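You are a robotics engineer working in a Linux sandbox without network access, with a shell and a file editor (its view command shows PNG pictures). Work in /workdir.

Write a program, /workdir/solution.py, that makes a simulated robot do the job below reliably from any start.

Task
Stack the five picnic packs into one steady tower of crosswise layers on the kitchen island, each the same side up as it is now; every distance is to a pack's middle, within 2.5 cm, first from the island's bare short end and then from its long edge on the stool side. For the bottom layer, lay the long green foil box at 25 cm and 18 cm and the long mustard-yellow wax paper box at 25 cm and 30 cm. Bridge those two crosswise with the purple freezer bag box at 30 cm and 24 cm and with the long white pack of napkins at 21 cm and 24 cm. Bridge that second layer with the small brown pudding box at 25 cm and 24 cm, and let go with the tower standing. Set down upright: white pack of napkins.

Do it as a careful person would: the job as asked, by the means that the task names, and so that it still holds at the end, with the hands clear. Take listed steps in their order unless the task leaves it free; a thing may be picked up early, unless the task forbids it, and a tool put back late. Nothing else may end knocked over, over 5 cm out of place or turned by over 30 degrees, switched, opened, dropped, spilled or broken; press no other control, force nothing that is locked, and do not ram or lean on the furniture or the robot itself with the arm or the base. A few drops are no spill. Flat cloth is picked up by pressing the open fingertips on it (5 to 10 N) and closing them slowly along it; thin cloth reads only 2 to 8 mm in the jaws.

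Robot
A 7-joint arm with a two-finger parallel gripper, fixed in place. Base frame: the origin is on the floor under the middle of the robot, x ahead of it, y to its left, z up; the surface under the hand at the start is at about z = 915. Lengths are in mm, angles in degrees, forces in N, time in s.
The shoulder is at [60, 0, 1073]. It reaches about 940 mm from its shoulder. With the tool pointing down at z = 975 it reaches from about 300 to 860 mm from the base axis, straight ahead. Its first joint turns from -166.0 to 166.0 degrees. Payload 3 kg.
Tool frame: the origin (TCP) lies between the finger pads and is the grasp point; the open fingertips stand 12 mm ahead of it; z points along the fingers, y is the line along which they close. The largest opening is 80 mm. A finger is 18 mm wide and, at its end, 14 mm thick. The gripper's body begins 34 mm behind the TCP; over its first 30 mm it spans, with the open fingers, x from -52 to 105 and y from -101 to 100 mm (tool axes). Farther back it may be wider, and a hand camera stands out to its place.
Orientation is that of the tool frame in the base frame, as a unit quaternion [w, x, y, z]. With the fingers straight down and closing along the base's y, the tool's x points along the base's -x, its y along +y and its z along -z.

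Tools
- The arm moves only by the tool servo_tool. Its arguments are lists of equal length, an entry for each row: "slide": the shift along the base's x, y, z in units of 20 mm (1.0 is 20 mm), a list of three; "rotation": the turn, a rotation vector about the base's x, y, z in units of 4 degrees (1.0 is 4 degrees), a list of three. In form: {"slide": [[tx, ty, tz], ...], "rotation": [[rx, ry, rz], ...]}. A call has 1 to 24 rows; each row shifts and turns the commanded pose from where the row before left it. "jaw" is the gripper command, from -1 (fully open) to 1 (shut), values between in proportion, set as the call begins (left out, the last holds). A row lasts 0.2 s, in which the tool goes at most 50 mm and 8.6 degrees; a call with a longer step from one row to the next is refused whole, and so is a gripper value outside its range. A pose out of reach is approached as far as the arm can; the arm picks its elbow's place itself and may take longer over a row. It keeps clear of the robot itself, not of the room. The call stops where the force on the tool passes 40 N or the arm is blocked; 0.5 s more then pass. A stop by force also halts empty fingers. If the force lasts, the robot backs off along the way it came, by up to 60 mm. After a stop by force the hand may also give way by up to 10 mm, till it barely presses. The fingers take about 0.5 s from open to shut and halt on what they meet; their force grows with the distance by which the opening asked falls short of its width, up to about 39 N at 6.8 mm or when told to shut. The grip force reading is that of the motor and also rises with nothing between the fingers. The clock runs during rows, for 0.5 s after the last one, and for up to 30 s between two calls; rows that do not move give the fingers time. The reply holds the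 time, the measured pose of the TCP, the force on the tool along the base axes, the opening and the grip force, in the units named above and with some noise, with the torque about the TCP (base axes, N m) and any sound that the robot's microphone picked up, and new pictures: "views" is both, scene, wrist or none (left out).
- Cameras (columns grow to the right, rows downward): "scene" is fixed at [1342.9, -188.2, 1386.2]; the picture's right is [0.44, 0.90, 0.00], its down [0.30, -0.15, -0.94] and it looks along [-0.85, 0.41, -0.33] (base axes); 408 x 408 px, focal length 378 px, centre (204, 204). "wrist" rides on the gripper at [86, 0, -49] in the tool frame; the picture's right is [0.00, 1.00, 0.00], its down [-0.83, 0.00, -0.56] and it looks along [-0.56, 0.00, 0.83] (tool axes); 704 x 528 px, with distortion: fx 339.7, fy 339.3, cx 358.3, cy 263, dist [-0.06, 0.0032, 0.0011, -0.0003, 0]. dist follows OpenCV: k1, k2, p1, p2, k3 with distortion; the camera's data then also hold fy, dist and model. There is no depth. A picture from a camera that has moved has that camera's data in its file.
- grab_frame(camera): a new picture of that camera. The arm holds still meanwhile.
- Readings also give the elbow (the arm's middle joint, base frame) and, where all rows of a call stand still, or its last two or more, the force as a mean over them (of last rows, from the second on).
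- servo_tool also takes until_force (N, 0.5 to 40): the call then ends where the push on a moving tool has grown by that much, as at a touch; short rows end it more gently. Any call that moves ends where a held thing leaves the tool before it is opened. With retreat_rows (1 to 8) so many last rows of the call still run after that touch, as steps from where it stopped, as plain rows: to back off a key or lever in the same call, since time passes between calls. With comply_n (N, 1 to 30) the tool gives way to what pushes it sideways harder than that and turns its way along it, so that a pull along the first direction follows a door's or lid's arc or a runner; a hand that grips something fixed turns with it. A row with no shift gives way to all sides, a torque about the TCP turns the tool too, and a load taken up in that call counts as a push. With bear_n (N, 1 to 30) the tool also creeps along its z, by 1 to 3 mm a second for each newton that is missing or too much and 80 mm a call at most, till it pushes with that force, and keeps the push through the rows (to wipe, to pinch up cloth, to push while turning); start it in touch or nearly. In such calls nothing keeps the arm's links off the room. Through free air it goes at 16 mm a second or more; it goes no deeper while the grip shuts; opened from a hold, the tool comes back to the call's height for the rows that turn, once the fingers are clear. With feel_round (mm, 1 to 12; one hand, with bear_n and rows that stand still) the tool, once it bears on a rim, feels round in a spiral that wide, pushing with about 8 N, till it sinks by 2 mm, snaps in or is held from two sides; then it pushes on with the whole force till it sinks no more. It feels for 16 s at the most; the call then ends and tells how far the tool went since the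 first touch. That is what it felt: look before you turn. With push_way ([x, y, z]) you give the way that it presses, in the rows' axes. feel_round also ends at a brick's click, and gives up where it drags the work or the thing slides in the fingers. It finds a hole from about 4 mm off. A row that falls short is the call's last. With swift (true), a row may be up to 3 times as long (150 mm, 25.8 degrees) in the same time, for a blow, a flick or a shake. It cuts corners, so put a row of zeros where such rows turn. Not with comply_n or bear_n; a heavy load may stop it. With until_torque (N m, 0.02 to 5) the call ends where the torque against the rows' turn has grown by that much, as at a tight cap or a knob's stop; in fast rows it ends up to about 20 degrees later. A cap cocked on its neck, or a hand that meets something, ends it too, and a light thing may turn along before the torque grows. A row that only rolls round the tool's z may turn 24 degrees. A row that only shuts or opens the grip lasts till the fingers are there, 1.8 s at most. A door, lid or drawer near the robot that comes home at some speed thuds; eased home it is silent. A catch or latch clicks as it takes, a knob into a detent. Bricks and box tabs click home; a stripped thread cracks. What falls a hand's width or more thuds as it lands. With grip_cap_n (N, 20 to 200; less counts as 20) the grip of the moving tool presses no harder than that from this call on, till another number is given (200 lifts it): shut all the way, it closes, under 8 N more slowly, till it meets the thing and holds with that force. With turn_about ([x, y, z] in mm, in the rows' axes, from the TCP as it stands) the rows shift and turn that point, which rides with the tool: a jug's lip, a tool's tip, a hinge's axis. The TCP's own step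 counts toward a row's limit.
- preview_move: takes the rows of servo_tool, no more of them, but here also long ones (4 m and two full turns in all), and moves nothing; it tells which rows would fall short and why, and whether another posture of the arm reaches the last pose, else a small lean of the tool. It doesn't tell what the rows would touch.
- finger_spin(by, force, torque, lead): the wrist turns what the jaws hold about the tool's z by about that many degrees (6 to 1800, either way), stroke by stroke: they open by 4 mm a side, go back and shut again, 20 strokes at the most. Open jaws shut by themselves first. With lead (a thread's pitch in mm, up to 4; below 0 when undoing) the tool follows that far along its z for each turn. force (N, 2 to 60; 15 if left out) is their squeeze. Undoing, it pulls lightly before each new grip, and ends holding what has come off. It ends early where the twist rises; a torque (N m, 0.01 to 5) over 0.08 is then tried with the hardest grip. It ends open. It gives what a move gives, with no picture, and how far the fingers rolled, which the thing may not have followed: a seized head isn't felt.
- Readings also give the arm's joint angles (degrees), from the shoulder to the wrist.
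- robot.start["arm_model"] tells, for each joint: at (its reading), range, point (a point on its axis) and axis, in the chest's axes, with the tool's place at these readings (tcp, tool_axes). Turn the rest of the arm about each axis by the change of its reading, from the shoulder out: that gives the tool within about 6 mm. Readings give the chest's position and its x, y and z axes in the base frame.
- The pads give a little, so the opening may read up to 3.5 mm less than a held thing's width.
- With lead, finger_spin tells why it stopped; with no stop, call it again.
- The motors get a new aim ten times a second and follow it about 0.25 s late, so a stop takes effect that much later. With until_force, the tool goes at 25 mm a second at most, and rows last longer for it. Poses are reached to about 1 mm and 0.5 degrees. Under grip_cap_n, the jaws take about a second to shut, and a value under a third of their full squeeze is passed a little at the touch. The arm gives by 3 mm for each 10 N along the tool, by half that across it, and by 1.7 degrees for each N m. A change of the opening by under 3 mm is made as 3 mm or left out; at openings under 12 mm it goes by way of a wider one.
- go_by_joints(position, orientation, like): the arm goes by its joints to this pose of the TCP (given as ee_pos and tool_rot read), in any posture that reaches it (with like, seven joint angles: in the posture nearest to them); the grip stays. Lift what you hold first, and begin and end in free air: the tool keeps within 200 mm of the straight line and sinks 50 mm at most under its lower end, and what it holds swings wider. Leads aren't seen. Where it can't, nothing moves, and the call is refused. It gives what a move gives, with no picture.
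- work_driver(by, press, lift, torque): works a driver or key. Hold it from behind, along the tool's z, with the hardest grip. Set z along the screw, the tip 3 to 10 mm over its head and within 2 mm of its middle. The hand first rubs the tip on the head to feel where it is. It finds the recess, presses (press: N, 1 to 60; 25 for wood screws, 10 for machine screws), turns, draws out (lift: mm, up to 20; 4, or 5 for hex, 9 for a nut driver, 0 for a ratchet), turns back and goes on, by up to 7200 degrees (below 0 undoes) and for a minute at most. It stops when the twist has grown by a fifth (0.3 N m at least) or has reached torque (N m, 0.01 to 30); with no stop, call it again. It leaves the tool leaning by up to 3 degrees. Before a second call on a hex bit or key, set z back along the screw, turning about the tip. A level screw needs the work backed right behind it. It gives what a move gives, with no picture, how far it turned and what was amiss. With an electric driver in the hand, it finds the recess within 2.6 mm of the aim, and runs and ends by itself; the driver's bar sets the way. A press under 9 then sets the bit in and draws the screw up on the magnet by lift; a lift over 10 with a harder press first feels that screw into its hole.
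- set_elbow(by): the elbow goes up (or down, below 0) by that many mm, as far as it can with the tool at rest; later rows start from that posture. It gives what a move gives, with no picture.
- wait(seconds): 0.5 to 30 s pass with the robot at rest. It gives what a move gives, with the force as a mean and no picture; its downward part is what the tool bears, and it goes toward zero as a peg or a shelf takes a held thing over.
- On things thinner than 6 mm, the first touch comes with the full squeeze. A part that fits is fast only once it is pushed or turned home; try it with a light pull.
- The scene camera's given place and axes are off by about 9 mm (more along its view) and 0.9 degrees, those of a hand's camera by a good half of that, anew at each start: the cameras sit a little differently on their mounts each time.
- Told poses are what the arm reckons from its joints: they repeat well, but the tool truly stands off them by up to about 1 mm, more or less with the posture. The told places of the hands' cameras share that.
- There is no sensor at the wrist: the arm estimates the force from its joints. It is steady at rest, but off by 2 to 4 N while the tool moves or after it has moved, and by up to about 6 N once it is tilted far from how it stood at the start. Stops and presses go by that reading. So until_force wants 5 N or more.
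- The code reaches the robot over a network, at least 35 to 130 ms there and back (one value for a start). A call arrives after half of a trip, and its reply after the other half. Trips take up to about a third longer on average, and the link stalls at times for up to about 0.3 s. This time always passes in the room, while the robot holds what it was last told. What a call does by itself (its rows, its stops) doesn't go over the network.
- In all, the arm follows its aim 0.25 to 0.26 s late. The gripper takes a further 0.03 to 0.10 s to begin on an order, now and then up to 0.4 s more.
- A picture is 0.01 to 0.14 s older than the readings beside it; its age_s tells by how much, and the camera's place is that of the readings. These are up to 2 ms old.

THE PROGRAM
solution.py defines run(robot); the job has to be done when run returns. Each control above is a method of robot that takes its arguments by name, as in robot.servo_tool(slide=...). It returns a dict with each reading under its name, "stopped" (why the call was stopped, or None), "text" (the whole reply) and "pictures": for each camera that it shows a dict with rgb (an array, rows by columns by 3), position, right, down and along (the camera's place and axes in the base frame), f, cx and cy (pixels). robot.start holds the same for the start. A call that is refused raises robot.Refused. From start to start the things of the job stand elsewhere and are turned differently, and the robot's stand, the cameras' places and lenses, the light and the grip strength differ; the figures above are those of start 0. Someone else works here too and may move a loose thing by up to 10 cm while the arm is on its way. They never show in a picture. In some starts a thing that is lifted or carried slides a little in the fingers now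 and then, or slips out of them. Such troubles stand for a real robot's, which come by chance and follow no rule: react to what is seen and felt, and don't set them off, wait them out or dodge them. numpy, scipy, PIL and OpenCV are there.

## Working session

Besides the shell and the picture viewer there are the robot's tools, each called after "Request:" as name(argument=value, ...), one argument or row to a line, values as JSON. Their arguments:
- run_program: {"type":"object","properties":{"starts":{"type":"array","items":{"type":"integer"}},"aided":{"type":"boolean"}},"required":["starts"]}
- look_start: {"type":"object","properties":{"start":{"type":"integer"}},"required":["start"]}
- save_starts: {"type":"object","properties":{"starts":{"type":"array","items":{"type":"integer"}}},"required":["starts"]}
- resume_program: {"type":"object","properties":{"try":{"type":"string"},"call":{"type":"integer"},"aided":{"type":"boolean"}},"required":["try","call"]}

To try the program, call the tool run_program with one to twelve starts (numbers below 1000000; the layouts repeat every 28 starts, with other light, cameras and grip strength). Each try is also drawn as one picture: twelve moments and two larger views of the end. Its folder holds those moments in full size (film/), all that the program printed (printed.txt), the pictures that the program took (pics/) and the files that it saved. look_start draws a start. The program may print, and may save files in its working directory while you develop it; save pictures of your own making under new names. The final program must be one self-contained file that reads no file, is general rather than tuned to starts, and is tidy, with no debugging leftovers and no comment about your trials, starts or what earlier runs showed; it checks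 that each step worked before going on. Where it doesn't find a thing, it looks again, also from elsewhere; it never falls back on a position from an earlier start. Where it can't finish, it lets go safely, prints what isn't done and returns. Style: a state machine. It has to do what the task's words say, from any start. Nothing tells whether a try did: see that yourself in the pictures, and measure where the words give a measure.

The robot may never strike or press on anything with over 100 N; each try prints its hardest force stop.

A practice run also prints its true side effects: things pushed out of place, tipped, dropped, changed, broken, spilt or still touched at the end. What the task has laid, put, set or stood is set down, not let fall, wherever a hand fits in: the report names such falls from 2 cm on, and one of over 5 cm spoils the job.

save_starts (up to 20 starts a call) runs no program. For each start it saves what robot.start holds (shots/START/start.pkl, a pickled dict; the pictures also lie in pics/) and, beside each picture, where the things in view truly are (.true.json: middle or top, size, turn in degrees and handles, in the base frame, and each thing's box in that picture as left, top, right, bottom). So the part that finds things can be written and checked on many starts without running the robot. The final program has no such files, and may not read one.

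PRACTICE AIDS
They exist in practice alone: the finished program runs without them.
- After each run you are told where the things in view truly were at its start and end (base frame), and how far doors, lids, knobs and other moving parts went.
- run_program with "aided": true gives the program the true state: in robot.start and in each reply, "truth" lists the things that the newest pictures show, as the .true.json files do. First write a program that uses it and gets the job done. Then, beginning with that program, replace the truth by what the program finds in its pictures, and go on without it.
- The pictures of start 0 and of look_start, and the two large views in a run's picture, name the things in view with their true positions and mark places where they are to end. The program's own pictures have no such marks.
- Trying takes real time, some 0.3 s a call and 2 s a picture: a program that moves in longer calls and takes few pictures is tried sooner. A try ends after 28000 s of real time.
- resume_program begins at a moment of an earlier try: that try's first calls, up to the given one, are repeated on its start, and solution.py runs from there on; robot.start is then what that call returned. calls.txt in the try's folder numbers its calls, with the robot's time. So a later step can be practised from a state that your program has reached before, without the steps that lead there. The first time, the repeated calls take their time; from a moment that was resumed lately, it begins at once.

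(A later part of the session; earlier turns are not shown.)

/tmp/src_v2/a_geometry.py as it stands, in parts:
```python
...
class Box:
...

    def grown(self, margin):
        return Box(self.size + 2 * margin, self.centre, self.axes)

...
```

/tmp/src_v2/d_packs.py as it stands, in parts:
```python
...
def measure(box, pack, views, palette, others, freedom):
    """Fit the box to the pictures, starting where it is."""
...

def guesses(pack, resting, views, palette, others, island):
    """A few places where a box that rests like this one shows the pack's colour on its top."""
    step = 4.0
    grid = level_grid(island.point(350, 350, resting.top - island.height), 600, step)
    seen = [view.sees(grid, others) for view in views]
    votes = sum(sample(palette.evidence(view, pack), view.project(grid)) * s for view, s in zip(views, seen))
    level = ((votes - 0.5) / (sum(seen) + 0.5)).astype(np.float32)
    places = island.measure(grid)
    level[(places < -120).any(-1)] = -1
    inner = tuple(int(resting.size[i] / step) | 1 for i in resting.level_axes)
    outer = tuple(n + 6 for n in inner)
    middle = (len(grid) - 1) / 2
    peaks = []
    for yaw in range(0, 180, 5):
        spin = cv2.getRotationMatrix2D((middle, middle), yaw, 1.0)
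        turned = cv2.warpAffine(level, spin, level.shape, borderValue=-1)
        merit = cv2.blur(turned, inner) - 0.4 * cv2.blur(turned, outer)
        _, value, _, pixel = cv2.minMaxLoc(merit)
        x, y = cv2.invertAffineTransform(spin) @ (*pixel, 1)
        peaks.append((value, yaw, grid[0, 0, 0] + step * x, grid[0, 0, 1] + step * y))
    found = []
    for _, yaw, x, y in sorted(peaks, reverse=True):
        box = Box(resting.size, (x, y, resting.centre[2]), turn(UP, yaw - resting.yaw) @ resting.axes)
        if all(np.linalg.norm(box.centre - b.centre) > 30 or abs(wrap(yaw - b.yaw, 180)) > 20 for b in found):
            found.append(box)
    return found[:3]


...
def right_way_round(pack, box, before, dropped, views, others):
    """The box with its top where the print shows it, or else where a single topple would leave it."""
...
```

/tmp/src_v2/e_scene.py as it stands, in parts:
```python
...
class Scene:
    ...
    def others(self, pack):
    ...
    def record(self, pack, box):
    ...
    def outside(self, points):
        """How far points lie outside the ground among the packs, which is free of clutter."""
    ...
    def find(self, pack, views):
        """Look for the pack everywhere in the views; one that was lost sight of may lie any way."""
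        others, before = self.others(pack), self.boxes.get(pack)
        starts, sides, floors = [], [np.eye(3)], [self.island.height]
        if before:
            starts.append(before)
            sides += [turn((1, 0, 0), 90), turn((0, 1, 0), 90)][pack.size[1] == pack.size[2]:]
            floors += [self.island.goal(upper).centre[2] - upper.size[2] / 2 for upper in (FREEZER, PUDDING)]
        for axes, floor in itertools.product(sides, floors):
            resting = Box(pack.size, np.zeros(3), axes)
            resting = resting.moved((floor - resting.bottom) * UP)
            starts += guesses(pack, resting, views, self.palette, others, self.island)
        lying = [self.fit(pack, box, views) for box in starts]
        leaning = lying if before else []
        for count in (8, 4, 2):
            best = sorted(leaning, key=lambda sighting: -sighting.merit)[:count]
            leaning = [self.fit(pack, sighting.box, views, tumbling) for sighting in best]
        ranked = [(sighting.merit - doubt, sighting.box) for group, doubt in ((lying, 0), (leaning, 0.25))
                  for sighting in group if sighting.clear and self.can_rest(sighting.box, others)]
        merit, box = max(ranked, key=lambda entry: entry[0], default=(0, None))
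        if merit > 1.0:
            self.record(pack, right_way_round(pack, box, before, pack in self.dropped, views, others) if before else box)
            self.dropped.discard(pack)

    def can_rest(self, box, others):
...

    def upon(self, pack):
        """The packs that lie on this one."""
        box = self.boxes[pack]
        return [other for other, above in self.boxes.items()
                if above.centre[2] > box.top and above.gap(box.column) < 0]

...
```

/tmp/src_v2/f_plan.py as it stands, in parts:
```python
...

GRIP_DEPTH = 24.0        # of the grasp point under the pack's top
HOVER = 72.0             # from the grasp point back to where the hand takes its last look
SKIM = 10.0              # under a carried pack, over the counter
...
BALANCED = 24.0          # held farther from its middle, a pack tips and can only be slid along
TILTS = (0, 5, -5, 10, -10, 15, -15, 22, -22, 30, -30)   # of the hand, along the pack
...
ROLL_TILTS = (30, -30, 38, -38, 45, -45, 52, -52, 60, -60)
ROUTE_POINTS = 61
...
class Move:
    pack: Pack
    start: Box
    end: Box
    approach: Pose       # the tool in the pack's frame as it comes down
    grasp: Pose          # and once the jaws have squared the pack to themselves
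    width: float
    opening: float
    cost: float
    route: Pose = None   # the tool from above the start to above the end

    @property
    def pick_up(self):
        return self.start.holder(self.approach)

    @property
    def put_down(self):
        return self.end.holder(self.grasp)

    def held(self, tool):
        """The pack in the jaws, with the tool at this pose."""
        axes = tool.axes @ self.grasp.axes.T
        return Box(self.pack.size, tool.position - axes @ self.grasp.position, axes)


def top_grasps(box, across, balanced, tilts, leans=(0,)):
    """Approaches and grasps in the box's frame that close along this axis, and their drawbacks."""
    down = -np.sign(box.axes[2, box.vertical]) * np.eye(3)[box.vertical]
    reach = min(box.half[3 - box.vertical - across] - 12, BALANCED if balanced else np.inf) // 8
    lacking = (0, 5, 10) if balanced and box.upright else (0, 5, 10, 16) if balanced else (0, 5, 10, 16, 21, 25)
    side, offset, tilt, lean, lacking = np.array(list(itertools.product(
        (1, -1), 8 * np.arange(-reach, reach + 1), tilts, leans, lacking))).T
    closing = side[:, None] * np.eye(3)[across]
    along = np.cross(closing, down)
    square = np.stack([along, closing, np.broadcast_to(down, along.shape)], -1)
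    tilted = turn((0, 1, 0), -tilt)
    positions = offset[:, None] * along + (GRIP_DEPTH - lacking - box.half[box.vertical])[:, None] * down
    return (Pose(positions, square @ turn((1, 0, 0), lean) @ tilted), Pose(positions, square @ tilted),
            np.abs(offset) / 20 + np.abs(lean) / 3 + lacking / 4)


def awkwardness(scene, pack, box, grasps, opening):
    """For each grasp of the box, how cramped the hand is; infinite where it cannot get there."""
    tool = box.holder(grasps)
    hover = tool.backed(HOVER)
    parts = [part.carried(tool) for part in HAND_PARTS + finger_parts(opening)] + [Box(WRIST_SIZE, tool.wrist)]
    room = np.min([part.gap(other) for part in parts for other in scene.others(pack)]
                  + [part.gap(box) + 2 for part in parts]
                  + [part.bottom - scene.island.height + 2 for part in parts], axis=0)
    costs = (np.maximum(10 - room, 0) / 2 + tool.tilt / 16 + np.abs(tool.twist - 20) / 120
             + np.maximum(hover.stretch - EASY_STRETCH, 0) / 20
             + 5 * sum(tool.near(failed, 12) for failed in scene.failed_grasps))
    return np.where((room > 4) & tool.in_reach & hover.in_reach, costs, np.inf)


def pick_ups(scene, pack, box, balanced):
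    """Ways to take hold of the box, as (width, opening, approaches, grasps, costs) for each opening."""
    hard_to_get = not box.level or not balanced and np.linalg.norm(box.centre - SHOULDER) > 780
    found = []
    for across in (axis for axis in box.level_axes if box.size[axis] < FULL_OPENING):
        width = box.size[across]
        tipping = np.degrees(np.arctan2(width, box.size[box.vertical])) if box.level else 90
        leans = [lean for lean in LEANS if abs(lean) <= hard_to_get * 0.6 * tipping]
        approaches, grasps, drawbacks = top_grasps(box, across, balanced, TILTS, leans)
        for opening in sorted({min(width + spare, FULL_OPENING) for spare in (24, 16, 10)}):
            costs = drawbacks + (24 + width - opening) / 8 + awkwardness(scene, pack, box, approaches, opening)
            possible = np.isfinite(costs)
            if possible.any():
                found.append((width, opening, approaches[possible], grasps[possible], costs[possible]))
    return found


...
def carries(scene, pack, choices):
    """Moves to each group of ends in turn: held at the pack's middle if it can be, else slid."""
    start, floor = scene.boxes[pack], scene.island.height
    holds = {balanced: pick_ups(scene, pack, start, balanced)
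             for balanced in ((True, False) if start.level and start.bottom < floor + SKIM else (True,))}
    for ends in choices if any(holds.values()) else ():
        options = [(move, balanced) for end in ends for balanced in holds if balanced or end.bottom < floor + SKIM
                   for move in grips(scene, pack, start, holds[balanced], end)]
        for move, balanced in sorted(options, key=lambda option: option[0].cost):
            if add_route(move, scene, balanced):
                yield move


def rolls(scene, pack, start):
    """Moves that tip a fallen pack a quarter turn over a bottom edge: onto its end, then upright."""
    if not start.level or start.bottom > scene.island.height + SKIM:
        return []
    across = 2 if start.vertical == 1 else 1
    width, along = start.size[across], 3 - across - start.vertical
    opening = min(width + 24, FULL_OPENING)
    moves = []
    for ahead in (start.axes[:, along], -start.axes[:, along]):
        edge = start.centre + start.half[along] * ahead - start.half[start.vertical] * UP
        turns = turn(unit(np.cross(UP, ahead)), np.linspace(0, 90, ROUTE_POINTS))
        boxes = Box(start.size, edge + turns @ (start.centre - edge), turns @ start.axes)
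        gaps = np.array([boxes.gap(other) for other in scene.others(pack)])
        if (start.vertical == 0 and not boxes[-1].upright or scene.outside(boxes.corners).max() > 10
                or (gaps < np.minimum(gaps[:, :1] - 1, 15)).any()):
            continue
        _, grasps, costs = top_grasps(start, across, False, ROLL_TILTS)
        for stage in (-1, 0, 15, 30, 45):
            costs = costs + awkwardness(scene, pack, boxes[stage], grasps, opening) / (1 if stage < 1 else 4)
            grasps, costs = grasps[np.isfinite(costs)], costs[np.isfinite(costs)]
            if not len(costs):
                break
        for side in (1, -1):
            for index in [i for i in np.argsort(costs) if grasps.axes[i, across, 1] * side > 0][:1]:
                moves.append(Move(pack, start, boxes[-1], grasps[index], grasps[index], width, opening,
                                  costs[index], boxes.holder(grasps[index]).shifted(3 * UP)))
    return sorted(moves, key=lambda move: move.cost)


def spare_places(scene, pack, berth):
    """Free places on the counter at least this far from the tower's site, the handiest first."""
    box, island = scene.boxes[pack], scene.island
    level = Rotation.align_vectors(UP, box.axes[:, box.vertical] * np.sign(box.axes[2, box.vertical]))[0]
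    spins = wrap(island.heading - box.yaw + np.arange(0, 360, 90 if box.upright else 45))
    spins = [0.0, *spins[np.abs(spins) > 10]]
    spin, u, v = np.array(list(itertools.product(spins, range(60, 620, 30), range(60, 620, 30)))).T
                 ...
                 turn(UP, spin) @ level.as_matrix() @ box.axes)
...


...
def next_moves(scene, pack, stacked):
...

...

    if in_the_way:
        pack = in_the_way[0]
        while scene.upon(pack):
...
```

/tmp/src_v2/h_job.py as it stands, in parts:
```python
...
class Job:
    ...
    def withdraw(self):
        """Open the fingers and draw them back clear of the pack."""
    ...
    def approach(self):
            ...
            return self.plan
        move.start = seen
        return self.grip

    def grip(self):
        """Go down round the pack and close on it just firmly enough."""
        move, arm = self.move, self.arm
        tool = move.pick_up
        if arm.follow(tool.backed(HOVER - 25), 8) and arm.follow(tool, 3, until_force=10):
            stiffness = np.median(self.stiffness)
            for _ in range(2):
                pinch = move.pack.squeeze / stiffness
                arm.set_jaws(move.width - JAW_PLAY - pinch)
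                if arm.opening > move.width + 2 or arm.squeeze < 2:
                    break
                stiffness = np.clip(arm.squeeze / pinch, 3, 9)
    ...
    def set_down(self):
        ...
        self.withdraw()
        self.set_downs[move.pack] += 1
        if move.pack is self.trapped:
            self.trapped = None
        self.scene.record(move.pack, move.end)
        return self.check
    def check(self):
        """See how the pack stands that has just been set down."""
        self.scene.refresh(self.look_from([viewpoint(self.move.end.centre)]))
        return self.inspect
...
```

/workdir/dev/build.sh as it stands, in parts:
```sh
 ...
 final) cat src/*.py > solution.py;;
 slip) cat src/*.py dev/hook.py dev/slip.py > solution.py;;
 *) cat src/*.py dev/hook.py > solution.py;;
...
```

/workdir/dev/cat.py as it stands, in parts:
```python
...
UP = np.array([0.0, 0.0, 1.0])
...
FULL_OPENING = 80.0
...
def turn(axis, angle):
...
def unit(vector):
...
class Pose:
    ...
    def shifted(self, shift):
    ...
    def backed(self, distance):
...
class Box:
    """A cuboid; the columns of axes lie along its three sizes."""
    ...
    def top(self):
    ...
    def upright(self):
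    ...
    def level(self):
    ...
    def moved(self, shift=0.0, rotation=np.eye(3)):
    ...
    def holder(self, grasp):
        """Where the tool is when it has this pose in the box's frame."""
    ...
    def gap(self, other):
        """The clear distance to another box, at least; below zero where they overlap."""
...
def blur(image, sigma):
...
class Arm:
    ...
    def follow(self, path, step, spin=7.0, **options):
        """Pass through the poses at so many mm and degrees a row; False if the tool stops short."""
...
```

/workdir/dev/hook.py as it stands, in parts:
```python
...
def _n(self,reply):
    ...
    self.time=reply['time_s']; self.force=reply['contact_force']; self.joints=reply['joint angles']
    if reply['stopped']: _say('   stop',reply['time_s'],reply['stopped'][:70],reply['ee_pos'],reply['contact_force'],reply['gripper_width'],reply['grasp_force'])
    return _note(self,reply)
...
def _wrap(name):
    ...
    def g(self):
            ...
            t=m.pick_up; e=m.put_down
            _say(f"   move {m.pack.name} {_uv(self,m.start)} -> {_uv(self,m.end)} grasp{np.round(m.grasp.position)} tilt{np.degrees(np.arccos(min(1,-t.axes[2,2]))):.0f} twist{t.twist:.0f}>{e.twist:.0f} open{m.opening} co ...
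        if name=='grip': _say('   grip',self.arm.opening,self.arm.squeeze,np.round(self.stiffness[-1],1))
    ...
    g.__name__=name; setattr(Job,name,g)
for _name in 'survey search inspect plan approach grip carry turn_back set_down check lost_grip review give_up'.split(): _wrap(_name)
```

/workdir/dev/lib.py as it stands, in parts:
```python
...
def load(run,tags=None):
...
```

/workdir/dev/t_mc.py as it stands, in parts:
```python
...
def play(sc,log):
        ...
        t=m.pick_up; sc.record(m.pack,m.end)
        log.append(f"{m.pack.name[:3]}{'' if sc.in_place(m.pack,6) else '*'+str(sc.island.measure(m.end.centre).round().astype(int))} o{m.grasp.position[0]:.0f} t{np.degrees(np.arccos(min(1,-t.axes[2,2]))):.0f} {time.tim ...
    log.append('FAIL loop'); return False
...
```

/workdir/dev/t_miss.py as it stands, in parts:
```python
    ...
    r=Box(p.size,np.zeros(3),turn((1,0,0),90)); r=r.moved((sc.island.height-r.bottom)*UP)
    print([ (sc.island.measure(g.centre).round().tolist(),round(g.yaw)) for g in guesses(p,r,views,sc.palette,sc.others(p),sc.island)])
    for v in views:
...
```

View /workdir/dev/m.png

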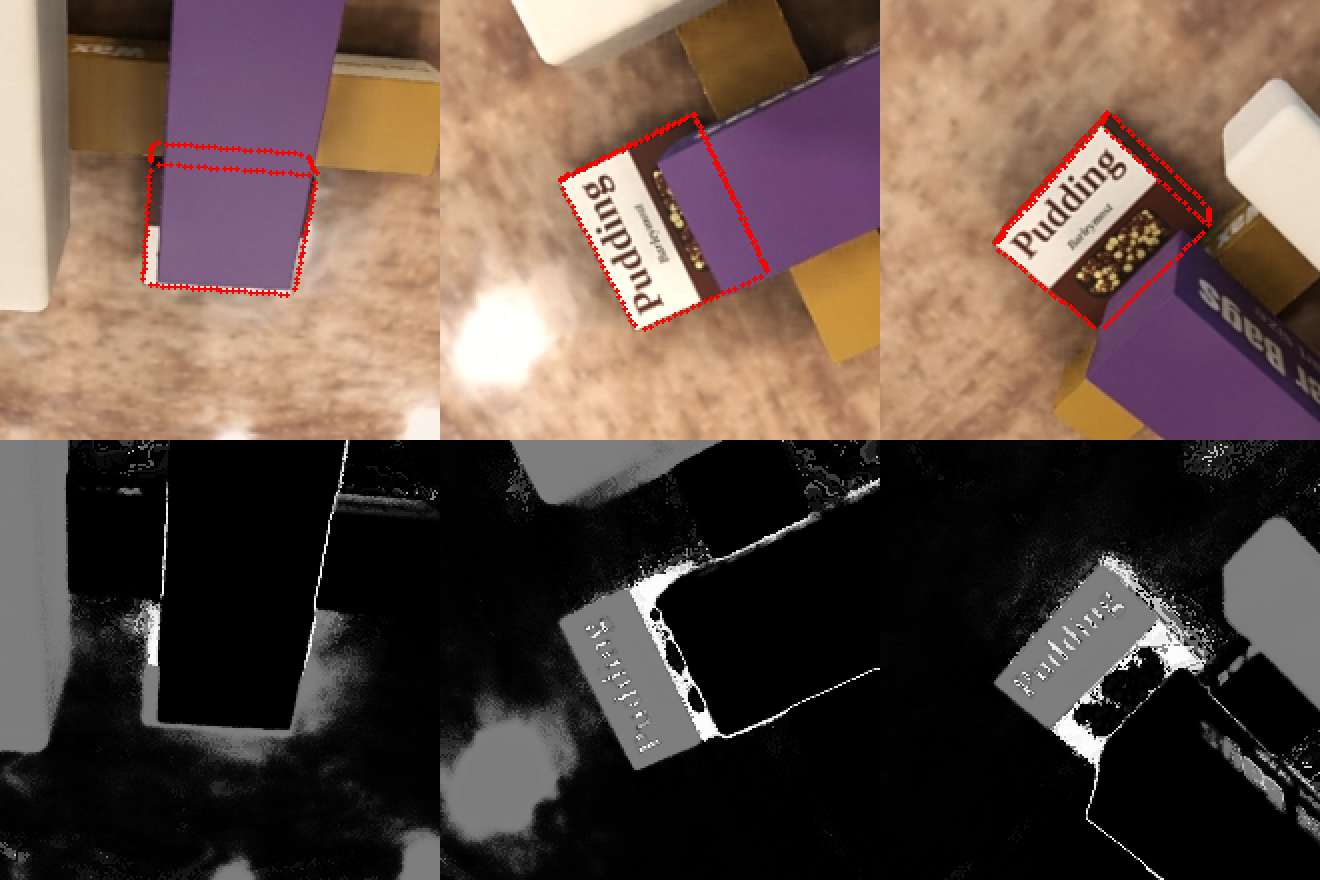

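```bash
cd /workdir && python - <<'E'
p='src/d_packs.py'; s=open(p).read()
s=s.replace('''def guesses(pack, resting, views, palette, others, island):
''','''def straying(points, before):
    """What speaks against a pack's having got to these points from where it was before."""
    return np.maximum(np.linalg.norm((points - before.centre)[..., :2], axis=-1) - 150, 0) / 400 if before else 0


def guesses(pack, resting, before, views, palette, others, island):
''')
s=s.replace("    level = ((votes - 0.5) / (sum(seen) + 0.5)).astype(np.float32)\n    places = island.measure(grid)\n    level[(places < -120).any(-1)] = -1\n",
"    level = ((votes - 0.5) / (sum(seen) + 0.5) - straying(grid, before)).astype(np.float32)\n    level[(island.measure(grid) < -120).any(-1)] = -1\n")
open(p,'w').write(s)
p='src/e_scene.py'; s=open(p).read()
s=s.replace("guesses(pack, resting, views,","guesses(pack, resting, before, views,")
s=s.replace('''        ranked = [(sighting.merit - doubt, sighting.box) for group, doubt in ((lying, 0), (leaning, 0.25))
                  for sighting in group if sighting.clear and self.can_rest(sighting.box, others)]
''','''        ranked = [(sighting.merit - doubt - straying(sighting.box.centre, before), sighting.box)
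                  for group, doubt in ((lying, 0), (leaning, 0.25))
                  for sighting in group if sighting.clear and self.can_rest(sighting.box, others)]
''')
s=s.replace('''            self.record(pack, right_way_round(pack, box, before, pack in self.dropped, views, others) if before else box)
''','''            if before:
                box = right_way_round(pack, box, before, pack in self.dropped, views, others)
            self.record(pack, box)
''')
open(p,'w').write(s)

p='src/f_plan.py'; s=open(p).read()
s=s.replace('''GRIP_DEPTH = 24.0        # of the grasp point under the pack's top
''','''DEPTHS = (24, 19, 14, 8, 3, -1)   # of the grasp point under the pack's top, the best first
POISED = -19.0           # the depth at which the fingertips stand just over the top
''')
s=s.replace('''    width: float
    opening: float
''','''    width: float         # between the jaws; zero where the fingertips only press on the pack
    opening: float
''')
old=s[s.index('def top_grasps'):s.index('def awkwardness')]
new='''def top_grasps(box, across, reach, depths, tilts, leans=(0,)):
    """Approaches and grasps in the box's frame that close along this axis, and their drawbacks."""
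    down = -np.sign(box.axes[2, box.vertical]) * np.eye(3)[box.vertical]
    steps = min(box.half[3 - box.vertical - across] - 12, reach) // 8
    side, offset, tilt, lean, depth = np.array(list(itertools.product(
        (1, -1), 8 * np.arange(-steps, steps + 1), tilts, leans, depths))).T
    closing = side[:, None] * np.eye(3)[across]
    along = np.cross(closing, down)
    square = np.stack([along, closing, np.broadcast_to(down, along.shape)], -1)
    tilted = turn((0, 1, 0), -tilt)
    positions = offset[:, None] * along + (depth - box.half[box.vertical])[:, None] * down
    return (Pose(positions, square @ turn((1, 0, 0), lean) @ tilted), Pose(positions, square @ tilted),
            np.abs(offset) / 20 + np.abs(lean) / 3 + (DEPTHS[0] - depth) / 4)


'''
s=s.replace(old,new)
s=s.replace('''    found = []
    for across in (axis''','''    reach, depths = (BALANCED, DEPTHS[:3 if box.upright else 4]) if balanced else (np.inf, DEPTHS)
    found = []
    for across in (axis''')
s=s.replace("top_grasps(box, across, balanced, TILTS, leans)","top_grasps(box, across, reach, depths, TILTS, leans)")
old=s[s.index('def rolls'):s.index('def spare_places')]
new='''def guided(scene, pack, boxes, across, depths, tilts, width, opening):
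    """Moves, one either way round, that lead the pack along the counter through these boxes."""
    gaps = np.array([boxes.gap(other) for other in scene.others(pack)])
    if scene.outside(boxes.corners).max() > 10 or (gaps < np.minimum(gaps[:, :1] - 1, 15)).any():
        return []
    _, grasps, costs = top_grasps(boxes[0], across, np.inf, depths, tilts)
    for stage, weight in ((-1, 1), (0, 1), (15, 0.25), (30, 0.25), (45, 0.25)):
        costs = costs + weight * awkwardness(scene, pack, boxes[stage], grasps, opening)
        grasps, costs = grasps[np.isfinite(costs)], costs[np.isfinite(costs)]
        if not len(costs):
            return []
    _, firsts = np.unique(grasps.axes[np.argsort(costs), across, 1] > 0, return_index=True)
    return [Move(pack, boxes[0], boxes[-1], grasps[index], grasps[index], width, opening, costs[index],
                 boxes.holder(grasps[index]).shifted(3 * UP)) for index in np.argsort(costs)[firsts]]


def rolls(scene, pack, start):
    """Moves that tip a fallen pack a quarter turn over a bottom edge: onto its end, then upright."""
    across = 2 if start.vertical == 1 else 1
    width, along = start.size[across], 3 - across - start.vertical
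    moves = []
    for ahead in (start.axes[:, along], -start.axes[:, along]) if scene.lies_flat(start) else ():
        edge = start.centre + start.half[along] * ahead - start.half[start.vertical] * UP
        turns = turn(unit(np.cross(UP, ahead)), np.linspace(0, 90, ROUTE_POINTS))
        boxes = Box(start.size, edge + turns @ (start.centre - edge), turns @ start.axes)
        if start.vertical != 0 or boxes[-1].upright:
            moves += guided(scene, pack, boxes, across, DEPTHS, ROLL_TILTS, width, min(width + 24, FULL_OPENING))
    return sorted(moves, key=lambda move: move.cost)


def drags(scene, pack):
    """Moves that draw a squat pack out to where it can be gripped, with the fingertips on its top."""
    start = scene.boxes[pack]
    if (not scene.lies_flat(start) or start.size[start.vertical] > start.size.min()
            or any(scene.boxes[other].bottom < start.top + 5 for other in scene.upon(pack))):
        return
    for place in spare_places(scene, pack, 60.0):
        if np.allclose(place.axes, start.axes, atol=0.1) and pick_ups(scene, pack, place, True):
            shifts = np.linspace(0, (place.centre - start.centre) * (1, 1, 0), ROUTE_POINTS)
            boxes = Box(start.size, start.centre + shifts, np.tile(start.axes, (ROUTE_POINTS, 1, 1)))
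            yield from sorted((move for across in start.level_axes for move in guided(
                scene, pack, boxes, across, (POISED,), TILTS, 0.0, start.size[across] / 4)), key=lambda move: move.cost)


'''
s=s.replace(old,new)
s=s.replace("((True, False) if start.level and start.bottom < floor + SKIM else (True,))","((True, False) if scene.lies_flat(start) else (True,))")
s=s.replace("    start, floor = scene.boxes[pack], scene.island.height\n    holds","    start = scene.boxes[pack]\n    holds")
s=s.replace("if balanced or end.bottom < floor + SKIM","if balanced or scene.lies_flat(end)")
s=s.replace('''    if in_the_way:
        pack = in_the_way[0]''','''    if not box.upright and (scene.upon(pack) or not pick_ups(scene, pack, box, False)):
        yield from drags(scene, pack)
    if in_the_way:
        pack = in_the_way[0]''')
open(p,'w').write(s)
p='src/e_scene.py'; s=open(p).read()
s=s.replace('''    def upon(self''','''    def lies_flat(self, box):
        return box.level and box.bottom < self.island.height + 10

    def upon(self''')
open(p,'w').write(s)

p='src/h_job.py'; s=open(p).read()
s=s.replace('''        move.start = seen
        return self.grip
''','''        move.start = seen
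        return self.grip if move.width else self.drag

    def drag(self):
        """Press the fingertips on the pack and draw it along the counter."""
        move, arm = self.move, self.arm
        tool = move.pick_up
        if arm.follow(tool.backed(10), 8) and not arm.follow(tool.shifted(-14 * UP), 1.3, until_force=6):
            arm.follow(arm.pose.shifted(move.end.centre - move.start.centre), 6, bear_n=7)
        self.withdraw()
        self.scene.failed_grasps.append(tool)
        self.scene.record(move.pack, move.end)
        return self.check
''')
s=s.replace('''        self.set_downs[move.pack] += 1
        if move.pack is self.trapped:
            self.trapped = None
''','''        self.set_downs[move.pack] += 1
''')
s=s.replace('''        """See how the pack stands that has just been set down."""
''','''        """See how the pack stands that has just been moved."""
        if self.move.pack is self.trapped:
            self.trapped = None
''')
open(p,'w').write(s)
p='dev/hook.py'; s=open(p).read()
s=s.replace("approach grip carry","approach drag grip carry").replace("reply['stopped'][:70]","reply['stopped'][:60]").replace("open{m.opening}","width{m.width} open{m.opening}")
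open(p,'w').write(s)
p='dev/t_miss.py'; s=open(p).read()
s=s.replace("guesses(p,r,views","guesses(p,r,sc.boxes[p],views"); open(p,'w').write(s)
p='dev/t_mc.py'; s=open(p).read()
s=s.replace("{m.pack.name[:3]}{''","{m.pack.name[:3]}{'' if m.width else 'DRAG'}{''"); open(p,'w').write(s)
E
cd dev; (timeout 550 python t_tumble.py 013_ 012_ > /tmp/p1.txt 2>&1 &  (for k in 0 10 14 15 17 27 40; do timeout 200 python t_right.py $k $((k+1)) | head -1; done) > /tmp/p2.txt 2>&1; wait; cut -c1-170 /tmp/p1.txt; sed 's/ o-\?[0-9]* / /g; s/ [01]s//g' /tmp/p2.txt | cut -c1-300)
```

```text
012_start1 16 freezer true tilt 0 | found 0.0 err [0.9 0.5 0.5] yaw 0.4 score 1.23 1.25 cpu 10.4
012_start1 23 pack of true tilt 2 | found 2.4 err [ 1.1  0.2 -4.1] yaw 0.5 score 1.3 1.26 cpu 10.2
012_start1 30 pudding true tilt 90 | found 90.0 err [-0.4 -0.   1.9] yaw -0.2 score 1.13 1.0 cpu 7.0
012_start10 14 freezer true tilt 2 | found 0.0 err [-0.5 -0.4  1. ] yaw -0.4 score 1.4 1.23 cpu 12.1
012_start10 21 pack of true tilt 0 | found 0.0 err [ 1.4 -0.   0.5] yaw -0.0 score 1.15 1.18 cpu 8.9
012_start10 28 pudding true tilt 2 | found 0.0 err [0.6 1.2 1.5] yaw 0.8 score 1.14 1.0 cpu 5.5
012_start11 14 freezer true tilt 2 | found 0.0 err [-0.2  0.1  0. ] yaw -0.6 score 1.4 1.15 cpu 8.1
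012_start11 18 pack of true tilt 90 | found 90.0 err [-1.6  0.  -1.5] yaw 0.4 score 0.96 0.97 cpu 9.3
012_start13 14 freezer true tilt 0 | found 0.0 err [2.  0.9 0.5] yaw 0.8 score 1.23 1.19 cpu 8.5
012_start13 25 pack of true tilt 38 | found 33.4 err [-1.8 -2.  -1.1] yaw 0.1 score 1.23 1.11 cpu 8.3
012_start2 12 wax pap true tilt 0 | MISSED 0.0 err [274.6  35.9   0.5] yaw 1.2 score 0.05 0.2 cpu 7.3
012_start2 19 freezer true tilt 90 | found 90.0 err [ 1.5  0.5 -0.2] yaw -0.1 score 1.09 1.19 cpu 8.5
012_start3 20 pack of true tilt 16 | found 15.8 err [ 0.2 -1.5 -4.7] yaw 0.0 score 1.34 1.07 cpu 7.9
012_start4 20 pack of true tilt 0 | found 0.0 err [-2.2  0.9  0.5] yaw 0.4 score 1.14 0.87 cpu 8.4
012_start4 27 pudding true tilt 90 | found 90.0 err [ 0.2  0.  -0.1] yaw 0.3 score 0.96 0.84 cpu 5.5
012_start5 8 foil bo true tilt 0 | found 0.0 err [0.3 0.2 0. ] yaw 0.3 score 1.13 0.99 cpu 7.3
012_start5 21 pack of true tilt 13 | found 13.3 err [-1.3 -0.5 -3.7] yaw -0.1 score 1.18 1.24 cpu 8.5
012_start6 14 freezer true tilt 0 | found 0.0 err [-0.2 -0.3  0.5] yaw 0.2 score 1.28 1.29 cpu 8.1
012_start6 21 pack of true tilt 90 | found 90.0 err [-0.3  0.  -0.6] yaw -0.1 score 1.07 1.08 cpu 9.1
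012_start7 14 wax pap true tilt 0 | found 0.0 err [-1.1  1.5  0.5] yaw -0.2 score 1.2 1.23 cpu 6.8
012_start8 14 freezer true tilt 0 | found 0.0 err [ 1.3 -0.7  0.5] yaw 0.4 score 1.24 1.25 cpu 8.8
012_start9 14 freezer true tilt 0 | found 0.0 err [ 0.9 -1.1  0.5] yaw 0.6 score 1.26 1.26 cpu 8.7
012_start9 21 pack of true tilt 14 | found 14.4 err [-0.1 -1.  -4.1] yaw -0.4 score 1.21 1.11 cpu 7.9
012_start9 31 pudding true tilt 2 | found 0.0 err [0.7 1.3 2.5] yaw 1.0 score 1.04 0.99 cpu 5.8
013_start1 14 freezer true tilt 0 | found 0.0 err [ 1.2 -0.1  0.5] yaw 0.2 score 1.17 1.29 cpu 8.9
013_start1 21 pack of true tilt 90 | found 90.0 err [ 0.2 -0.   0.5] yaw 0.2 score 1.24 1.19 cpu 7.9
013_start1 28 pack of true tilt 90 | found 90.0 err [-0.7 -0.   0.2] yaw 0.2 score 1.26 0.97 cpu 8.0
013_start1 32 pack of true tilt 90 | found 90.0 err [-0.8 -0.   0. ] yaw 0.1 score 1.28 1.07 cpu 8.6
013_start1 48 pudding true tilt 2 | found 0.0 err [0.2 0.8 1.5] yaw 1.7 score 1.12 0.95 cpu 5.8
013_start11 11 wax pap true tilt 0 | found 0.0 err [-0.5  0.6  0.5] yaw -0.2 score 1.22 1.3 cpu 7.2
013_start11 18 freezer true tilt 90 | found 90.0 err [ 0.2  0.5 -1.3] yaw 0.6 score 0.93 1.0 cpu 8.4
013_start11 34 pack of true tilt 2 | found 0.0 err [-1.4  1.4  2. ] yaw 0.3 score 1.22 0.81 cpu 8.7
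013_start11 41 pudding true tilt 26 | found 24.3 err [-0.5  2.3 -4.2] yaw 0.6 score 1.09 1.05 cpu 5.8
013_start11 51 pudding true tilt 90 | found 90.0 err [-1.  -0.   0.7] yaw -0.3 score 1.14 0.97 cpu 5.0
013_start3 20 pudding true tilt 90 | found 90.0 err [ 0.1 -0.   1.5] yaw 0.2 score 1.04 0.89 cpu 5.5
013_start3 27 pudding true tilt 90 | found 90.0 err [ 0.2 -0.   1.9] yaw 0.4 score 1.05 0.95 cpu 5.5
013_start5 20 pudding true tilt 90 | found 90.0 err [ 0.7  0.  -1.5] yaw 0.2 score 0.81 0.79 cpu 5.8
013_start7 8 foil bo true tilt 0 | found 0.0 err [-1.4  0.5  0. ] yaw 0.3 score 1.19 1.17 cpu 8.3
013_start7 24 pack of true tilt 0 | found 0.0 err [-0.4  1.4  0.5] yaw -0.4 score 1.03 0.96 cpu 8.9
013_start7 31 pudding true tilt 2 | found 0.0 err [-1.5  0.5 -0.5] yaw 0.9 score 1.13 0.93 cpu 5.7
013_start9 14 freezer true tilt 90 | found 90.0 err [0.5 0.5 1.6] yaw -0.2 score 1.13 1.15 cpu 9.1
013_start9 36 pudding true tilt 90 | found 90.0 err [ 1.1 -0.   0.7] yaw 0.5 score 1.05 0.94 cpu 5.5
0 0 pack  v 1 [269. 383.] yaw 0 gap 7 pacDRAG*[240 480] t0 | pac*[ 97 479] t30 | pac*[ 60 480] t0 | pac*[222 480] t60 | pac t0 | pud t0
10 10 puddi v 1 [325. 448.] yaw 12 gap 66 pudDRAG*[300 480] t0 | pud*[244 492] t38 | pud*[240 480] t0 | pud*[162 480] t45 | pud t0
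14 14 puddi v 1 [386. 400.] yaw 37 gap 23 pudDRAG*[360 450] t22 | pud*[330 480] t10 | pud*[376 445] t30 | pud*[360 450] t0 2s | pud*[416 394] t45 | pud t5
15 15 puddi v 1 [299. 375.] yaw 89 gap 9 pudDRAG*[330 450] t10 | pud*[360 480] t0 2s | pud*[401 439] t30 | pud*[390 420] t15 3s | pud*[334 476] t45 | pud t0
17 17 puddi v 1 [213. 367.] yaw -5 gap 5 pac*[150  60] t17 7s | pudDRAG*[180 480] t0 | pac t15 | pud*[123 475] t45 | pud*[116 553] t30 | pud t0
27 27 puddi v 1 [322. 389.] yaw -41 gap 11 fre*[480 240] t2 4s | pud*[300 510] t0 | fre t0 | pud*[270 480] t0 | pud*[213 480] t38 | pud*[210 480] t0 | pud*[132 480] t45 | pud t0
Exception ignored on flushing sys.stdout:
BrokenPipeError: [Errno 32] Broken pipe
40 12 puddi v 1 [326. 378.] yaw 9 gap 13 pudDRAG*[360 450] t10 | pud*[300 480] t0 | pud*[243 489] t38 | pud*[240 480] t0 | pud*[162 480] t45 | pud t0
```

```bash
cd /workdir && awk '/pic 11/{f=1} /pic 20/{f=0} f' runs/012_start2/trace.txt | cut -c1-170 | head -40; python - <<'E'
import json
L=json.load(open('/workdir/runs/012_start2/log.json'))
for i in range(9,17): e=L[i]; print(i,e['tag'],e['truth']['wax paper box']['centre'],[round(x) for x in e['boxes']['wax paper box'][0]],[round(x) for x in e['ee']])
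E
```

```text
grip 71.6 pic 11
   grip 44.1 16.4 7.6
carry 78.6 pic 11
   short [3.4 2.2 9.4] [4.9, -17.0, 14.5, 155.1, 6.6, 40.6, -30.6]
turn_back 84.5 pic 11
   stop 85.5 stopped in row 2: the force on the tool passed its limit at 40 N (the  [434.6, 126.9, 956.5] [-1.3, 0.1, -0.7] 43.9 12.5
   short [-194.  -247.6    4.3] [4.8, -16.3, 14.6, 154.9, 6.3, 40.9, -30.3]
set_down 85.5 pic 11
   stop 89.1 stopped in row 15: the force on the tool changed by as much as was ask [445.8, 140.9, 956.5] [-1.2, 1.1, 0.1] 43.7 16.1
   short [-182.3 -234.1   23.5] [4.9, -13.8, 15.7, 152.4, 5.4, 40.5, -28.3]
   stop 90.2 stopped in row 2: the force on the tool changed by as much as was aske [446.4, 141.3, 956.4] [-1.3, 0.8, -0.3] 43.7 16.7
   short [-181.7 -233.7   23.4] [4.9, -13.6, 15.7, 152.3, 5.4, 40.5, -28.3]
check 94.0 pic 11
      fit wax pap 1 uv[561.4 288.7] z22 yaw4.8 up2 moved 26.8 0.05 0.27 
inspect 99.1 pic 12
search 99.1 pic 12
      fit wax pap 3 uv[562.6 288.7] z22 yaw4.5 up2 moved 26.7 0.05 0.20 
      fit wax pap 3 uv[421.4 299.4] z22 yaw-0.6 up2 moved 27.4 0.56 -0.01 
      fit wax pap 3 uv[360.  298.8] z22 yaw-0.5 up2 moved 9.1 0.81 -0.08 
      fit wax pap 3 uv[290.5 298.1] z22 yaw-0.6 up2 moved 50.0 1.20 1.21 err[-0.3  0.5  0.5]
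plan 111.1 pic 15
   move wax paper box uv[290.5 298.1] z22 yaw-0.6 up2 -> uv[250. 300.] z22 yaw0.0 up2 grasp[-16.   0.   4.] tilt0 twist24>28 open69.0 cost2.2 cpu0.7
approach 111.1 pic 15
      fit wax pap 1 uv[290.5 298. ] z22 yaw-0.6 up2 moved 0.0 1.45 1.40 err[-0.4  0.5  0.5]
grip 118.1 pic 16
   grip 43.9 15.1 7.0
carry 125.1 pic 16
set_down 127.3 pic 16
   stop 130.0 stopped in row 11: the force on the tool changed by as much as was ask [420.5, 114.2, 941.5] [-0.9, 0.9, -0.6] 43.9 15.9
   short [-0.3  0.4  8.5] [-3.9, -17.9, 23.1, 158.3, 11.2, 38.9, -35.6]
check 133.7 pic 16
      fit wax pap 1 uv[250.1 299. ] z22 yaw0.0 up2 moved 1.0 1.38 1.36 err[0.2 0.9 0.5]
      fit pudding 1 uv[334.3 441.1] z36 yaw-89.4 up2 moved 1.4 0.92 1.15 err[-0.4  1.   0. ]
inspect 138.2 pic 17
      fit freezer 1 uv[475.5 472.5] z38 yaw-90.0 up2 moved 0.0 1.26 1.12 err[0.2 0.5 0.5]
      fit pudding 1 uv[335.3 440.4] z36 yaw-91.1 up2 moved 1.2 0.96 1.04 err[0.4 0.  0. ]
plan 142.4 pic 18
   move freezer bag box uv[475.5 472.5] z38 yaw-90.0 up2 -> uv[300. 240.] z86 yaw-90.0 up2 grasp[ 0.  0. 14.] tilt0 twist-59>-74 open79.0 cost1.6 cpu0.2
approach 142.4 pic 18
      fit freezer 1 uv[476.2 470.8] z38 yaw-90.0 up2 moved 1.9 1.43 1.52 err[ 1.9 -0.3  0.5]
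9 inspect [629.0, 375.0, 937.0] [629, 376, 938] [600, 357, 1201]
10 approach [629.0, 375.0, 937.0] [629, 375, 938] [629, 374, 1014]
11 check [460.0, 155.0, 937.0] [628, 375, 938] [600, 356, 1201]
12 search [460.0, 155.0, 937.0] [628, 375, 938] [586, 396, 1204]
13 search [460.0, 155.0, 937.0] [628, 375, 938] [604, 359, 1200]
14 search [460.0, 155.0, 937.0] [628, 375, 938] [639, 330, 1204]
15 approach [460.0, 155.0, 937.0] [459, 155, 938] [448, 144, 1014]
16 check [432.0, 125.0, 937.0] [432, 125, 938] [458, 134, 1184]
```

```bash
cd /workdir && python - <<'E'
p='src/d_packs.py'; s=open(p).read()
s=s.replace("    level = ((votes - 0.5) / (sum(seen) + 0.5) - straying(grid, before)).astype(np.float32)\n    level[(island.measure(grid) < -120).any(-1)] = -1\n",
"    level = (votes - 0.5) / (sum(seen) + 0.5)\n    level[(island.measure(grid) < -120).any(-1)] = -1\n    maps = np.dstack([level, straying(grid, before)]).astype(np.float32)\n")
s=s.replace('''        turned = cv2.warpAffine(level, spin, level.shape, borderValue=-1)
        merit = cv2.blur(turned, inner) - 0.4 * cv2.blur(turned, outer)
''','''        turned, doubt = cv2.split(cv2.warpAffine(maps, spin, level.shape, borderValue=(-1, 1)))
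        merit = cv2.blur(turned, inner) - 0.4 * cv2.blur(turned, outer) - doubt
''')
s=s.replace('''    return np.maximum(np.linalg.norm((points - before.centre)[..., :2], axis=-1) - 150, 0) / 400 if before else 0
''','''    if before is None:
        return np.zeros(points.shape[:-1])
    return np.maximum(np.linalg.norm((points - before.centre)[..., :2], axis=-1) - 150, 0) / 400
''')
open(p,'w').write(s)
p='src/h_job.py'; s=open(p).read()
s=s.replace('''        move.start = seen
''','''        move.start = move.start.midway_to(seen)
''')
open(p,'w').write(s)
p='src/a_geometry.py'; s=open(p).read()
s=s.replace('''    def grown(self''','''    def midway_to(self, other):
        axes = Rotation.from_matrix([self.axes, other.axes]).mean().as_matrix()
        return Box(self.size, (self.centre + other.centre) / 2, axes)

    def grown(self''')
open(p,'w').write(s)
E
cd dev; timeout 300 python t_tumble.py 013_start5 012_start2 013_start9 | cut -c1-170; cd ..; dev/build.sh slip
```

```text
012_start2 12 wax pap true tilt 0 | MISSED 0.0 err [274.6  35.9   0.5] yaw 1.2 score 0.05 0.2 cpu 7.6
012_start2 19 freezer true tilt 90 | found 90.0 err [ 1.5  0.5 -0.2] yaw -0.1 score 1.09 1.19 cpu 9.1
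013_start5 20 pudding true tilt 90 | found 90.0 err [ 0.7  0.  -1.5] yaw 0.2 score 0.81 0.79 cpu 6.0
013_start9 14 freezer true tilt 90 | found 90.0 err [0.5 0.5 1.6] yaw -0.2 score 1.13 1.15 cpu 9.3
013_start9 36 pudding true tilt 90 | found 90.0 err [ 1.1 -0.   0.7] yaw 0.5 score 1.05 0.94 cpu 5.3
1569 solution.py
```

Request:
run_program(
  starts=[5,9,11,2,4,6,8,10],
  aided=true,
)

```text
start 5: the program ran to its end; ended at 727 s after 341 calls; force stops 0; side effects: none; picture: runs/015_start5/film.png
truly, at the start (base frame, mm): aluminum foil box middle [573.0, 502.0, 940.0], turned -135.0 degrees; island end top [573.0, 219.0, 915.0], turned -135.0 degrees; wax paper box middle [727.0, 373.0, 937.0], turned -135.0 degrees; freezer bags box middle [819.0, 194.0, 952.0], turned -45.0 degrees; pack of napkins middle [590.0, -107.0, 952.0], turned -135.0 degrees; pudding box middle [686.0, 143.0, 951.0], turned -45.0 degrees
truly, at the end (base frame, mm): aluminum foil box middle [382.0, 246.0, 940.0], turned -135.0 degrees; island end top [573.0, 219.0, 915.0], turned -135.0 degrees; wax paper box middle [466.0, 158.0, 937.0], turned -135.0 degrees; freezer bags box middle [460.0, 237.0, 1001.0], turned -45.0 degrees; pack of napkins middle [398.0, 172.0, 1001.0], turned -45.0 degrees; pudding box middle [423.0, 202.0, 1075.0], turned -135.0 degrees
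The freezer bag box slipped out of the fingers.
The pudding box slipped out of the fingers.
The tower stands.
t 726.6 {'survey': 1, 'inspect': 16, 'plan': 17, 'approach': 17, 'grip': 14, 'carry': 14, 'set_down': 12, 'check': 15, 'lost_grip': 2, 'search': 5, 'drag': 3, 'review': 1}

start 9: the program ran to its end; ended at 386 s after 191 calls; force stops 0; side effects: none; picture: runs/015_start9/film.png
truly, at the start (base frame, mm): aluminum foil box middle [562.0, 484.0, 940.0], turned -135.0 degrees; island end top [573.0, 290.0, 915.0], turned -135.0 degrees; wax paper box middle [695.0, 456.0, 937.0], turned -135.0 degrees; freezer bags box middle [735.0, 257.0, 952.0], turned -45.0 degrees; pack of napkins middle [583.0, 3.0, 952.0], turned -135.0 degrees; pudding box middle [646.0, 206.0, 951.0], turned -45.0 degrees
truly, at the end (base frame, mm): aluminum foil box middle [382.0, 315.0, 940.0], turned -135.0 degrees; island end top [573.0, 290.0, 915.0], turned -135.0 degrees; wax paper box middle [466.0, 230.0, 937.0], turned -135.0 degrees; freezer bags box middle [461.0, 307.0, 1001.0], turned -45.0 degrees; pack of napkins middle [398.0, 242.0, 1001.0], turned -45.0 degrees; pudding box middle [423.0, 271.0, 1075.0], turned 45.0 degrees
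The freezer bag box slipped out of the fingers.
The pudding box slipped out of the fingers.
The tower stands.
t 385.8 {'survey': 1, 'inspect': 8, 'plan': 9, 'approach': 9, 'grip': 9, 'carry': 9, 'set_down': 7, 'check': 7, 'lost_grip': 2, 'search': 2, 'review': 1}

start 11: the program ran to its end; ended at 445 s after 227 calls; force stops 0; side effects: pack of napkins was let fall 4 cm into its place; picture: runs/015_start11/film.png
truly, at the start (base frame, mm): aluminum foil box middle [559.0, 426.0, 940.0], turned -135.0 degrees; island end top [573.0, 219.0, 915.0], turned -135.0 degrees; wax paper box middle [665.0, 410.0, 937.0], turned -135.0 degrees; freezer bags box middle [748.0, 173.0, 952.0], turned -45.0 degrees; pack of napkins middle [540.0, -106.0, 952.0], turned -135.0 degrees; pudding box middle [669.0, 123.0, 951.0], turned -45.0 degrees
truly, at the end (base frame, mm): aluminum foil box middle [383.0, 242.0, 940.0], turned -135.0 degrees; island end top [573.0, 219.0, 915.0], turned -135.0 degrees; wax paper box middle [469.0, 159.0, 937.0], turned -135.0 degrees; freezer bags box middle [462.0, 235.0, 1001.0], turned -45.0 degrees; pack of napkins middle [397.0, 169.0, 1001.0], turned -48.0 degrees; pudding box middle [425.0, 200.0, 1075.0], turned 45.0 degrees
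The pack of napkins slipped out of the fingers.
The pudding box slipped out of the fingers.
The tower stands.
t 445.2 {'survey': 1, 'inspect': 10, 'plan': 12, 'approach': 12, 'grip': 10, 'carry': 10, 'set_down': 8, 'check': 9, 'lost_grip': 2, 'search': 2, 'drag': 1, 'review': 1}

start 2: the program ran to its end; ended at 552 s after 288 calls; force stops 0; side effects: freezer bags box was let fall 4 cm into its place; picture: runs/015_start2/film.png
truly, at the start (base frame, mm): aluminum foil box middle [473.0, 439.0, 940.0], turned -135.0 degrees; island end top [537.0, 184.0, 915.0], turned -135.0 degrees; wax paper box middle [629.0, 375.0, 937.0], turned -135.0 degrees; freezer bags box middle [714.0, 163.0, 952.0], turned -45.0 degrees; pack of napkins middle [551.0, -185.0, 952.0], turned -135.0 degrees; pudding box middle [592.0, 86.0, 951.0], turned -45.0 degrees
truly, at the end (base frame, mm): aluminum foil box middle [348.0, 210.0, 940.0], turned -135.0 degrees; island end top [537.0, 184.0, 915.0], turned -135.0 degrees; wax paper box middle [433.0, 123.0, 937.0], turned -135.0 degrees; freezer bags box middle [420.0, 206.0, 1001.0], turned -44.0 degrees; pack of napkins middle [363.0, 138.0, 1001.0], turned -45.0 degrees; pudding box middle [389.0, 167.0, 1075.0], turned -135.0 degrees
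The freezer bag box slipped out of the fingers.
The pack of napkins slipped out of the fingers.
The pudding box slipped out of the fingers.
The tower stands.
t 552.3 {'survey': 1, 'inspect': 12, 'plan': 14, 'approach': 14, 'grip': 13, 'carry': 13, 'set_down': 10, 'check': 11, 'lost_grip': 3, 'search': 3, 'drag': 1, 'review': 1}

start 4: the program ran to its end; ended at 789 s after 390 calls; force stops 0; side effects: none; picture: runs/015_start4/film.png
truly, at the start (base frame, mm): aluminum foil box middle [573.0, 502.0, 940.0], turned -135.0 degrees; island end top [573.0, 219.0, 915.0], turned -135.0 degrees; wax paper box middle [700.0, 382.0, 937.0], turned -135.0 degrees; freezer bags box middle [800.0, 186.0, 952.0], turned -45.0 degrees; pack of napkins middle [672.0, 1.0, 952.0], turned -135.0 degrees; pudding box middle [649.0, 89.0, 951.0], turned -45.0 degrees
truly, at the end (base frame, mm): aluminum foil box middle [383.0, 242.0, 940.0], turned -135.0 degrees; island end top [573.0, 219.0, 915.0], turned -135.0 degrees; wax paper box middle [468.0, 157.0, 937.0], turned -135.0 degrees; freezer bags box middle [462.0, 235.0, 1001.0], turned -45.0 degrees; pack of napkins middle [396.0, 172.0, 1001.0], turned -45.0 degrees; pudding box middle [425.0, 200.0, 1075.0], turned 45.0 degrees
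The freezer bag box slipped out of the fingers.
The pack of napkins slipped out of the fingers.
The pudding box slipped out of the fingers.
The tower stands.
t 788.8 {'survey': 1, 'inspect': 17, 'plan': 19, 'approach': 19, 'grip': 19, 'carry': 19, 'set_down': 16, 'check': 16, 'lost_grip': 3, 'search': 6, 'review': 1}

start 6: the program ran to its end; ended at 321 s after 154 calls; force stops 0; side effects: none; picture: runs/015_start6/film.png
truly, at the start (base frame, mm): aluminum foil box middle [5.0, 702.0, 940.0], turned -90.0 degrees; island end top [250.0, 560.0, 915.0], turned -90.0 degrees; wax paper box middle [198.0, 767.0, 937.0], turned -90.0 degrees; freezer bags box middle [409.0, 649.0, 952.0], turned 0.0 degrees; pack of napkins middle [481.0, 366.0, 952.0], turned -90.0 degrees; pudding box middle [343.0, 541.0, 951.0], turned 0.0 degrees
truly, at the end (base frame, mm): aluminum foil box middle [99.0, 442.0, 940.0], turned -90.0 degrees; island end top [250.0, 560.0, 915.0], turned -90.0 degrees; wax paper box middle [218.0, 442.0, 937.0], turned -90.0 degrees; freezer bags box middle [160.0, 492.0, 1001.0], turned 0.0 degrees; pack of napkins middle [158.0, 402.0, 1001.0], turned 0.0 degrees; pudding box middle [158.0, 442.0, 1075.0], turned -90.0 degrees
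The pack of napkins slipped out of the fingers.
The pudding box slipped out of the fingers.
The tower stands.
t 320.9 {'survey': 1, 'inspect': 6, 'plan': 7, 'approach': 7, 'grip': 7, 'carry': 7, 'set_down': 5, 'check': 5, 'lost_grip': 2, 'search': 2, 'review': 1}

start 8: the program ran to its end; ended at 518 s after 249 calls; force stops 0; side effects: none; picture: runs/015_start8/film.png
truly, at the start (base frame, mm): aluminum foil box middle [539.0, 399.0, 940.0], turned -135.0 degrees; island end top [537.0, 184.0, 915.0], turned -135.0 degrees; wax paper box middle [655.0, 377.0, 937.0], turned -135.0 degrees; freezer bags box middle [708.0, 174.0, 952.0], turned -45.0 degrees; pack of napkins middle [558.0, -134.0, 952.0], turned -135.0 degrees; pudding box middle [613.0, 156.0, 951.0], turned -45.0 degrees; lid middle [898.0, -106.0, 1158.0], turned -135.0 degrees; bread roll middle [723.0, -270.0, 962.0]
truly, at the end (base frame, mm): aluminum foil box middle [349.0, 211.0, 940.0], turned -135.0 degrees; wax paper box middle [433.0, 126.0, 937.0], turned -135.0 degrees; freezer bags box middle [426.0, 203.0, 1001.0], turned -45.0 degrees; pack of napkins middle [361.0, 139.0, 1001.0], turned -45.0 degrees; pudding box middle [390.0, 167.0, 1075.0], turned 45.0 degrees
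The freezer bag box slipped out of the fingers.
The pack of napkins slipped out of the fingers.
The pudding box slipped out of the fingers.
The tower stands.
t 518.0 {'survey': 1, 'inspect': 10, 'plan': 12, 'approach': 12, 'grip': 12, 'carry': 12, 'set_down': 9, 'check': 9, 'lost_grip': 3, 'search': 3, 'review': 1}

start 10: the program ran to its end; ended at 277 s after 137 calls; force stops 0; side effects: none; picture: runs/015_start10/film.png
truly, at the start (base frame, mm): aluminum foil box middle [114.0, 645.0, 940.0], turned -90.0 degrees; island end top [250.0, 510.0, 915.0], turned -90.0 degrees; wax paper box middle [278.0, 732.0, 937.0], turned -90.0 degrees; freezer bags box middle [430.0, 620.0, 952.0], turned 0.0 degrees; pack of napkins middle [508.0, 444.0, 952.0], turned -90.0 degrees; pudding box middle [413.0, 507.0, 951.0], turned 0.0 degrees
truly, at the end (base frame, mm): aluminum foil box middle [99.0, 393.0, 940.0], turned -90.0 degrees; wax paper box middle [218.0, 392.0, 937.0], turned -90.0 degrees; freezer bags box middle [160.0, 445.0, 1001.0], turned 0.0 degrees; pack of napkins middle [162.0, 354.0, 1001.0], turned 0.0 degrees; pudding box middle [159.0, 392.0, 1075.0], turned 90.0 degrees
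The pudding box slipped out of the fingers.
The tower stands.
t 277.3 {'survey': 1, 'inspect': 6, 'plan': 6, 'approach': 6, 'grip': 6, 'carry': 6, 'set_down': 5, 'check': 5, 'lost_grip': 1, 'search': 1, 'review': 1}
```

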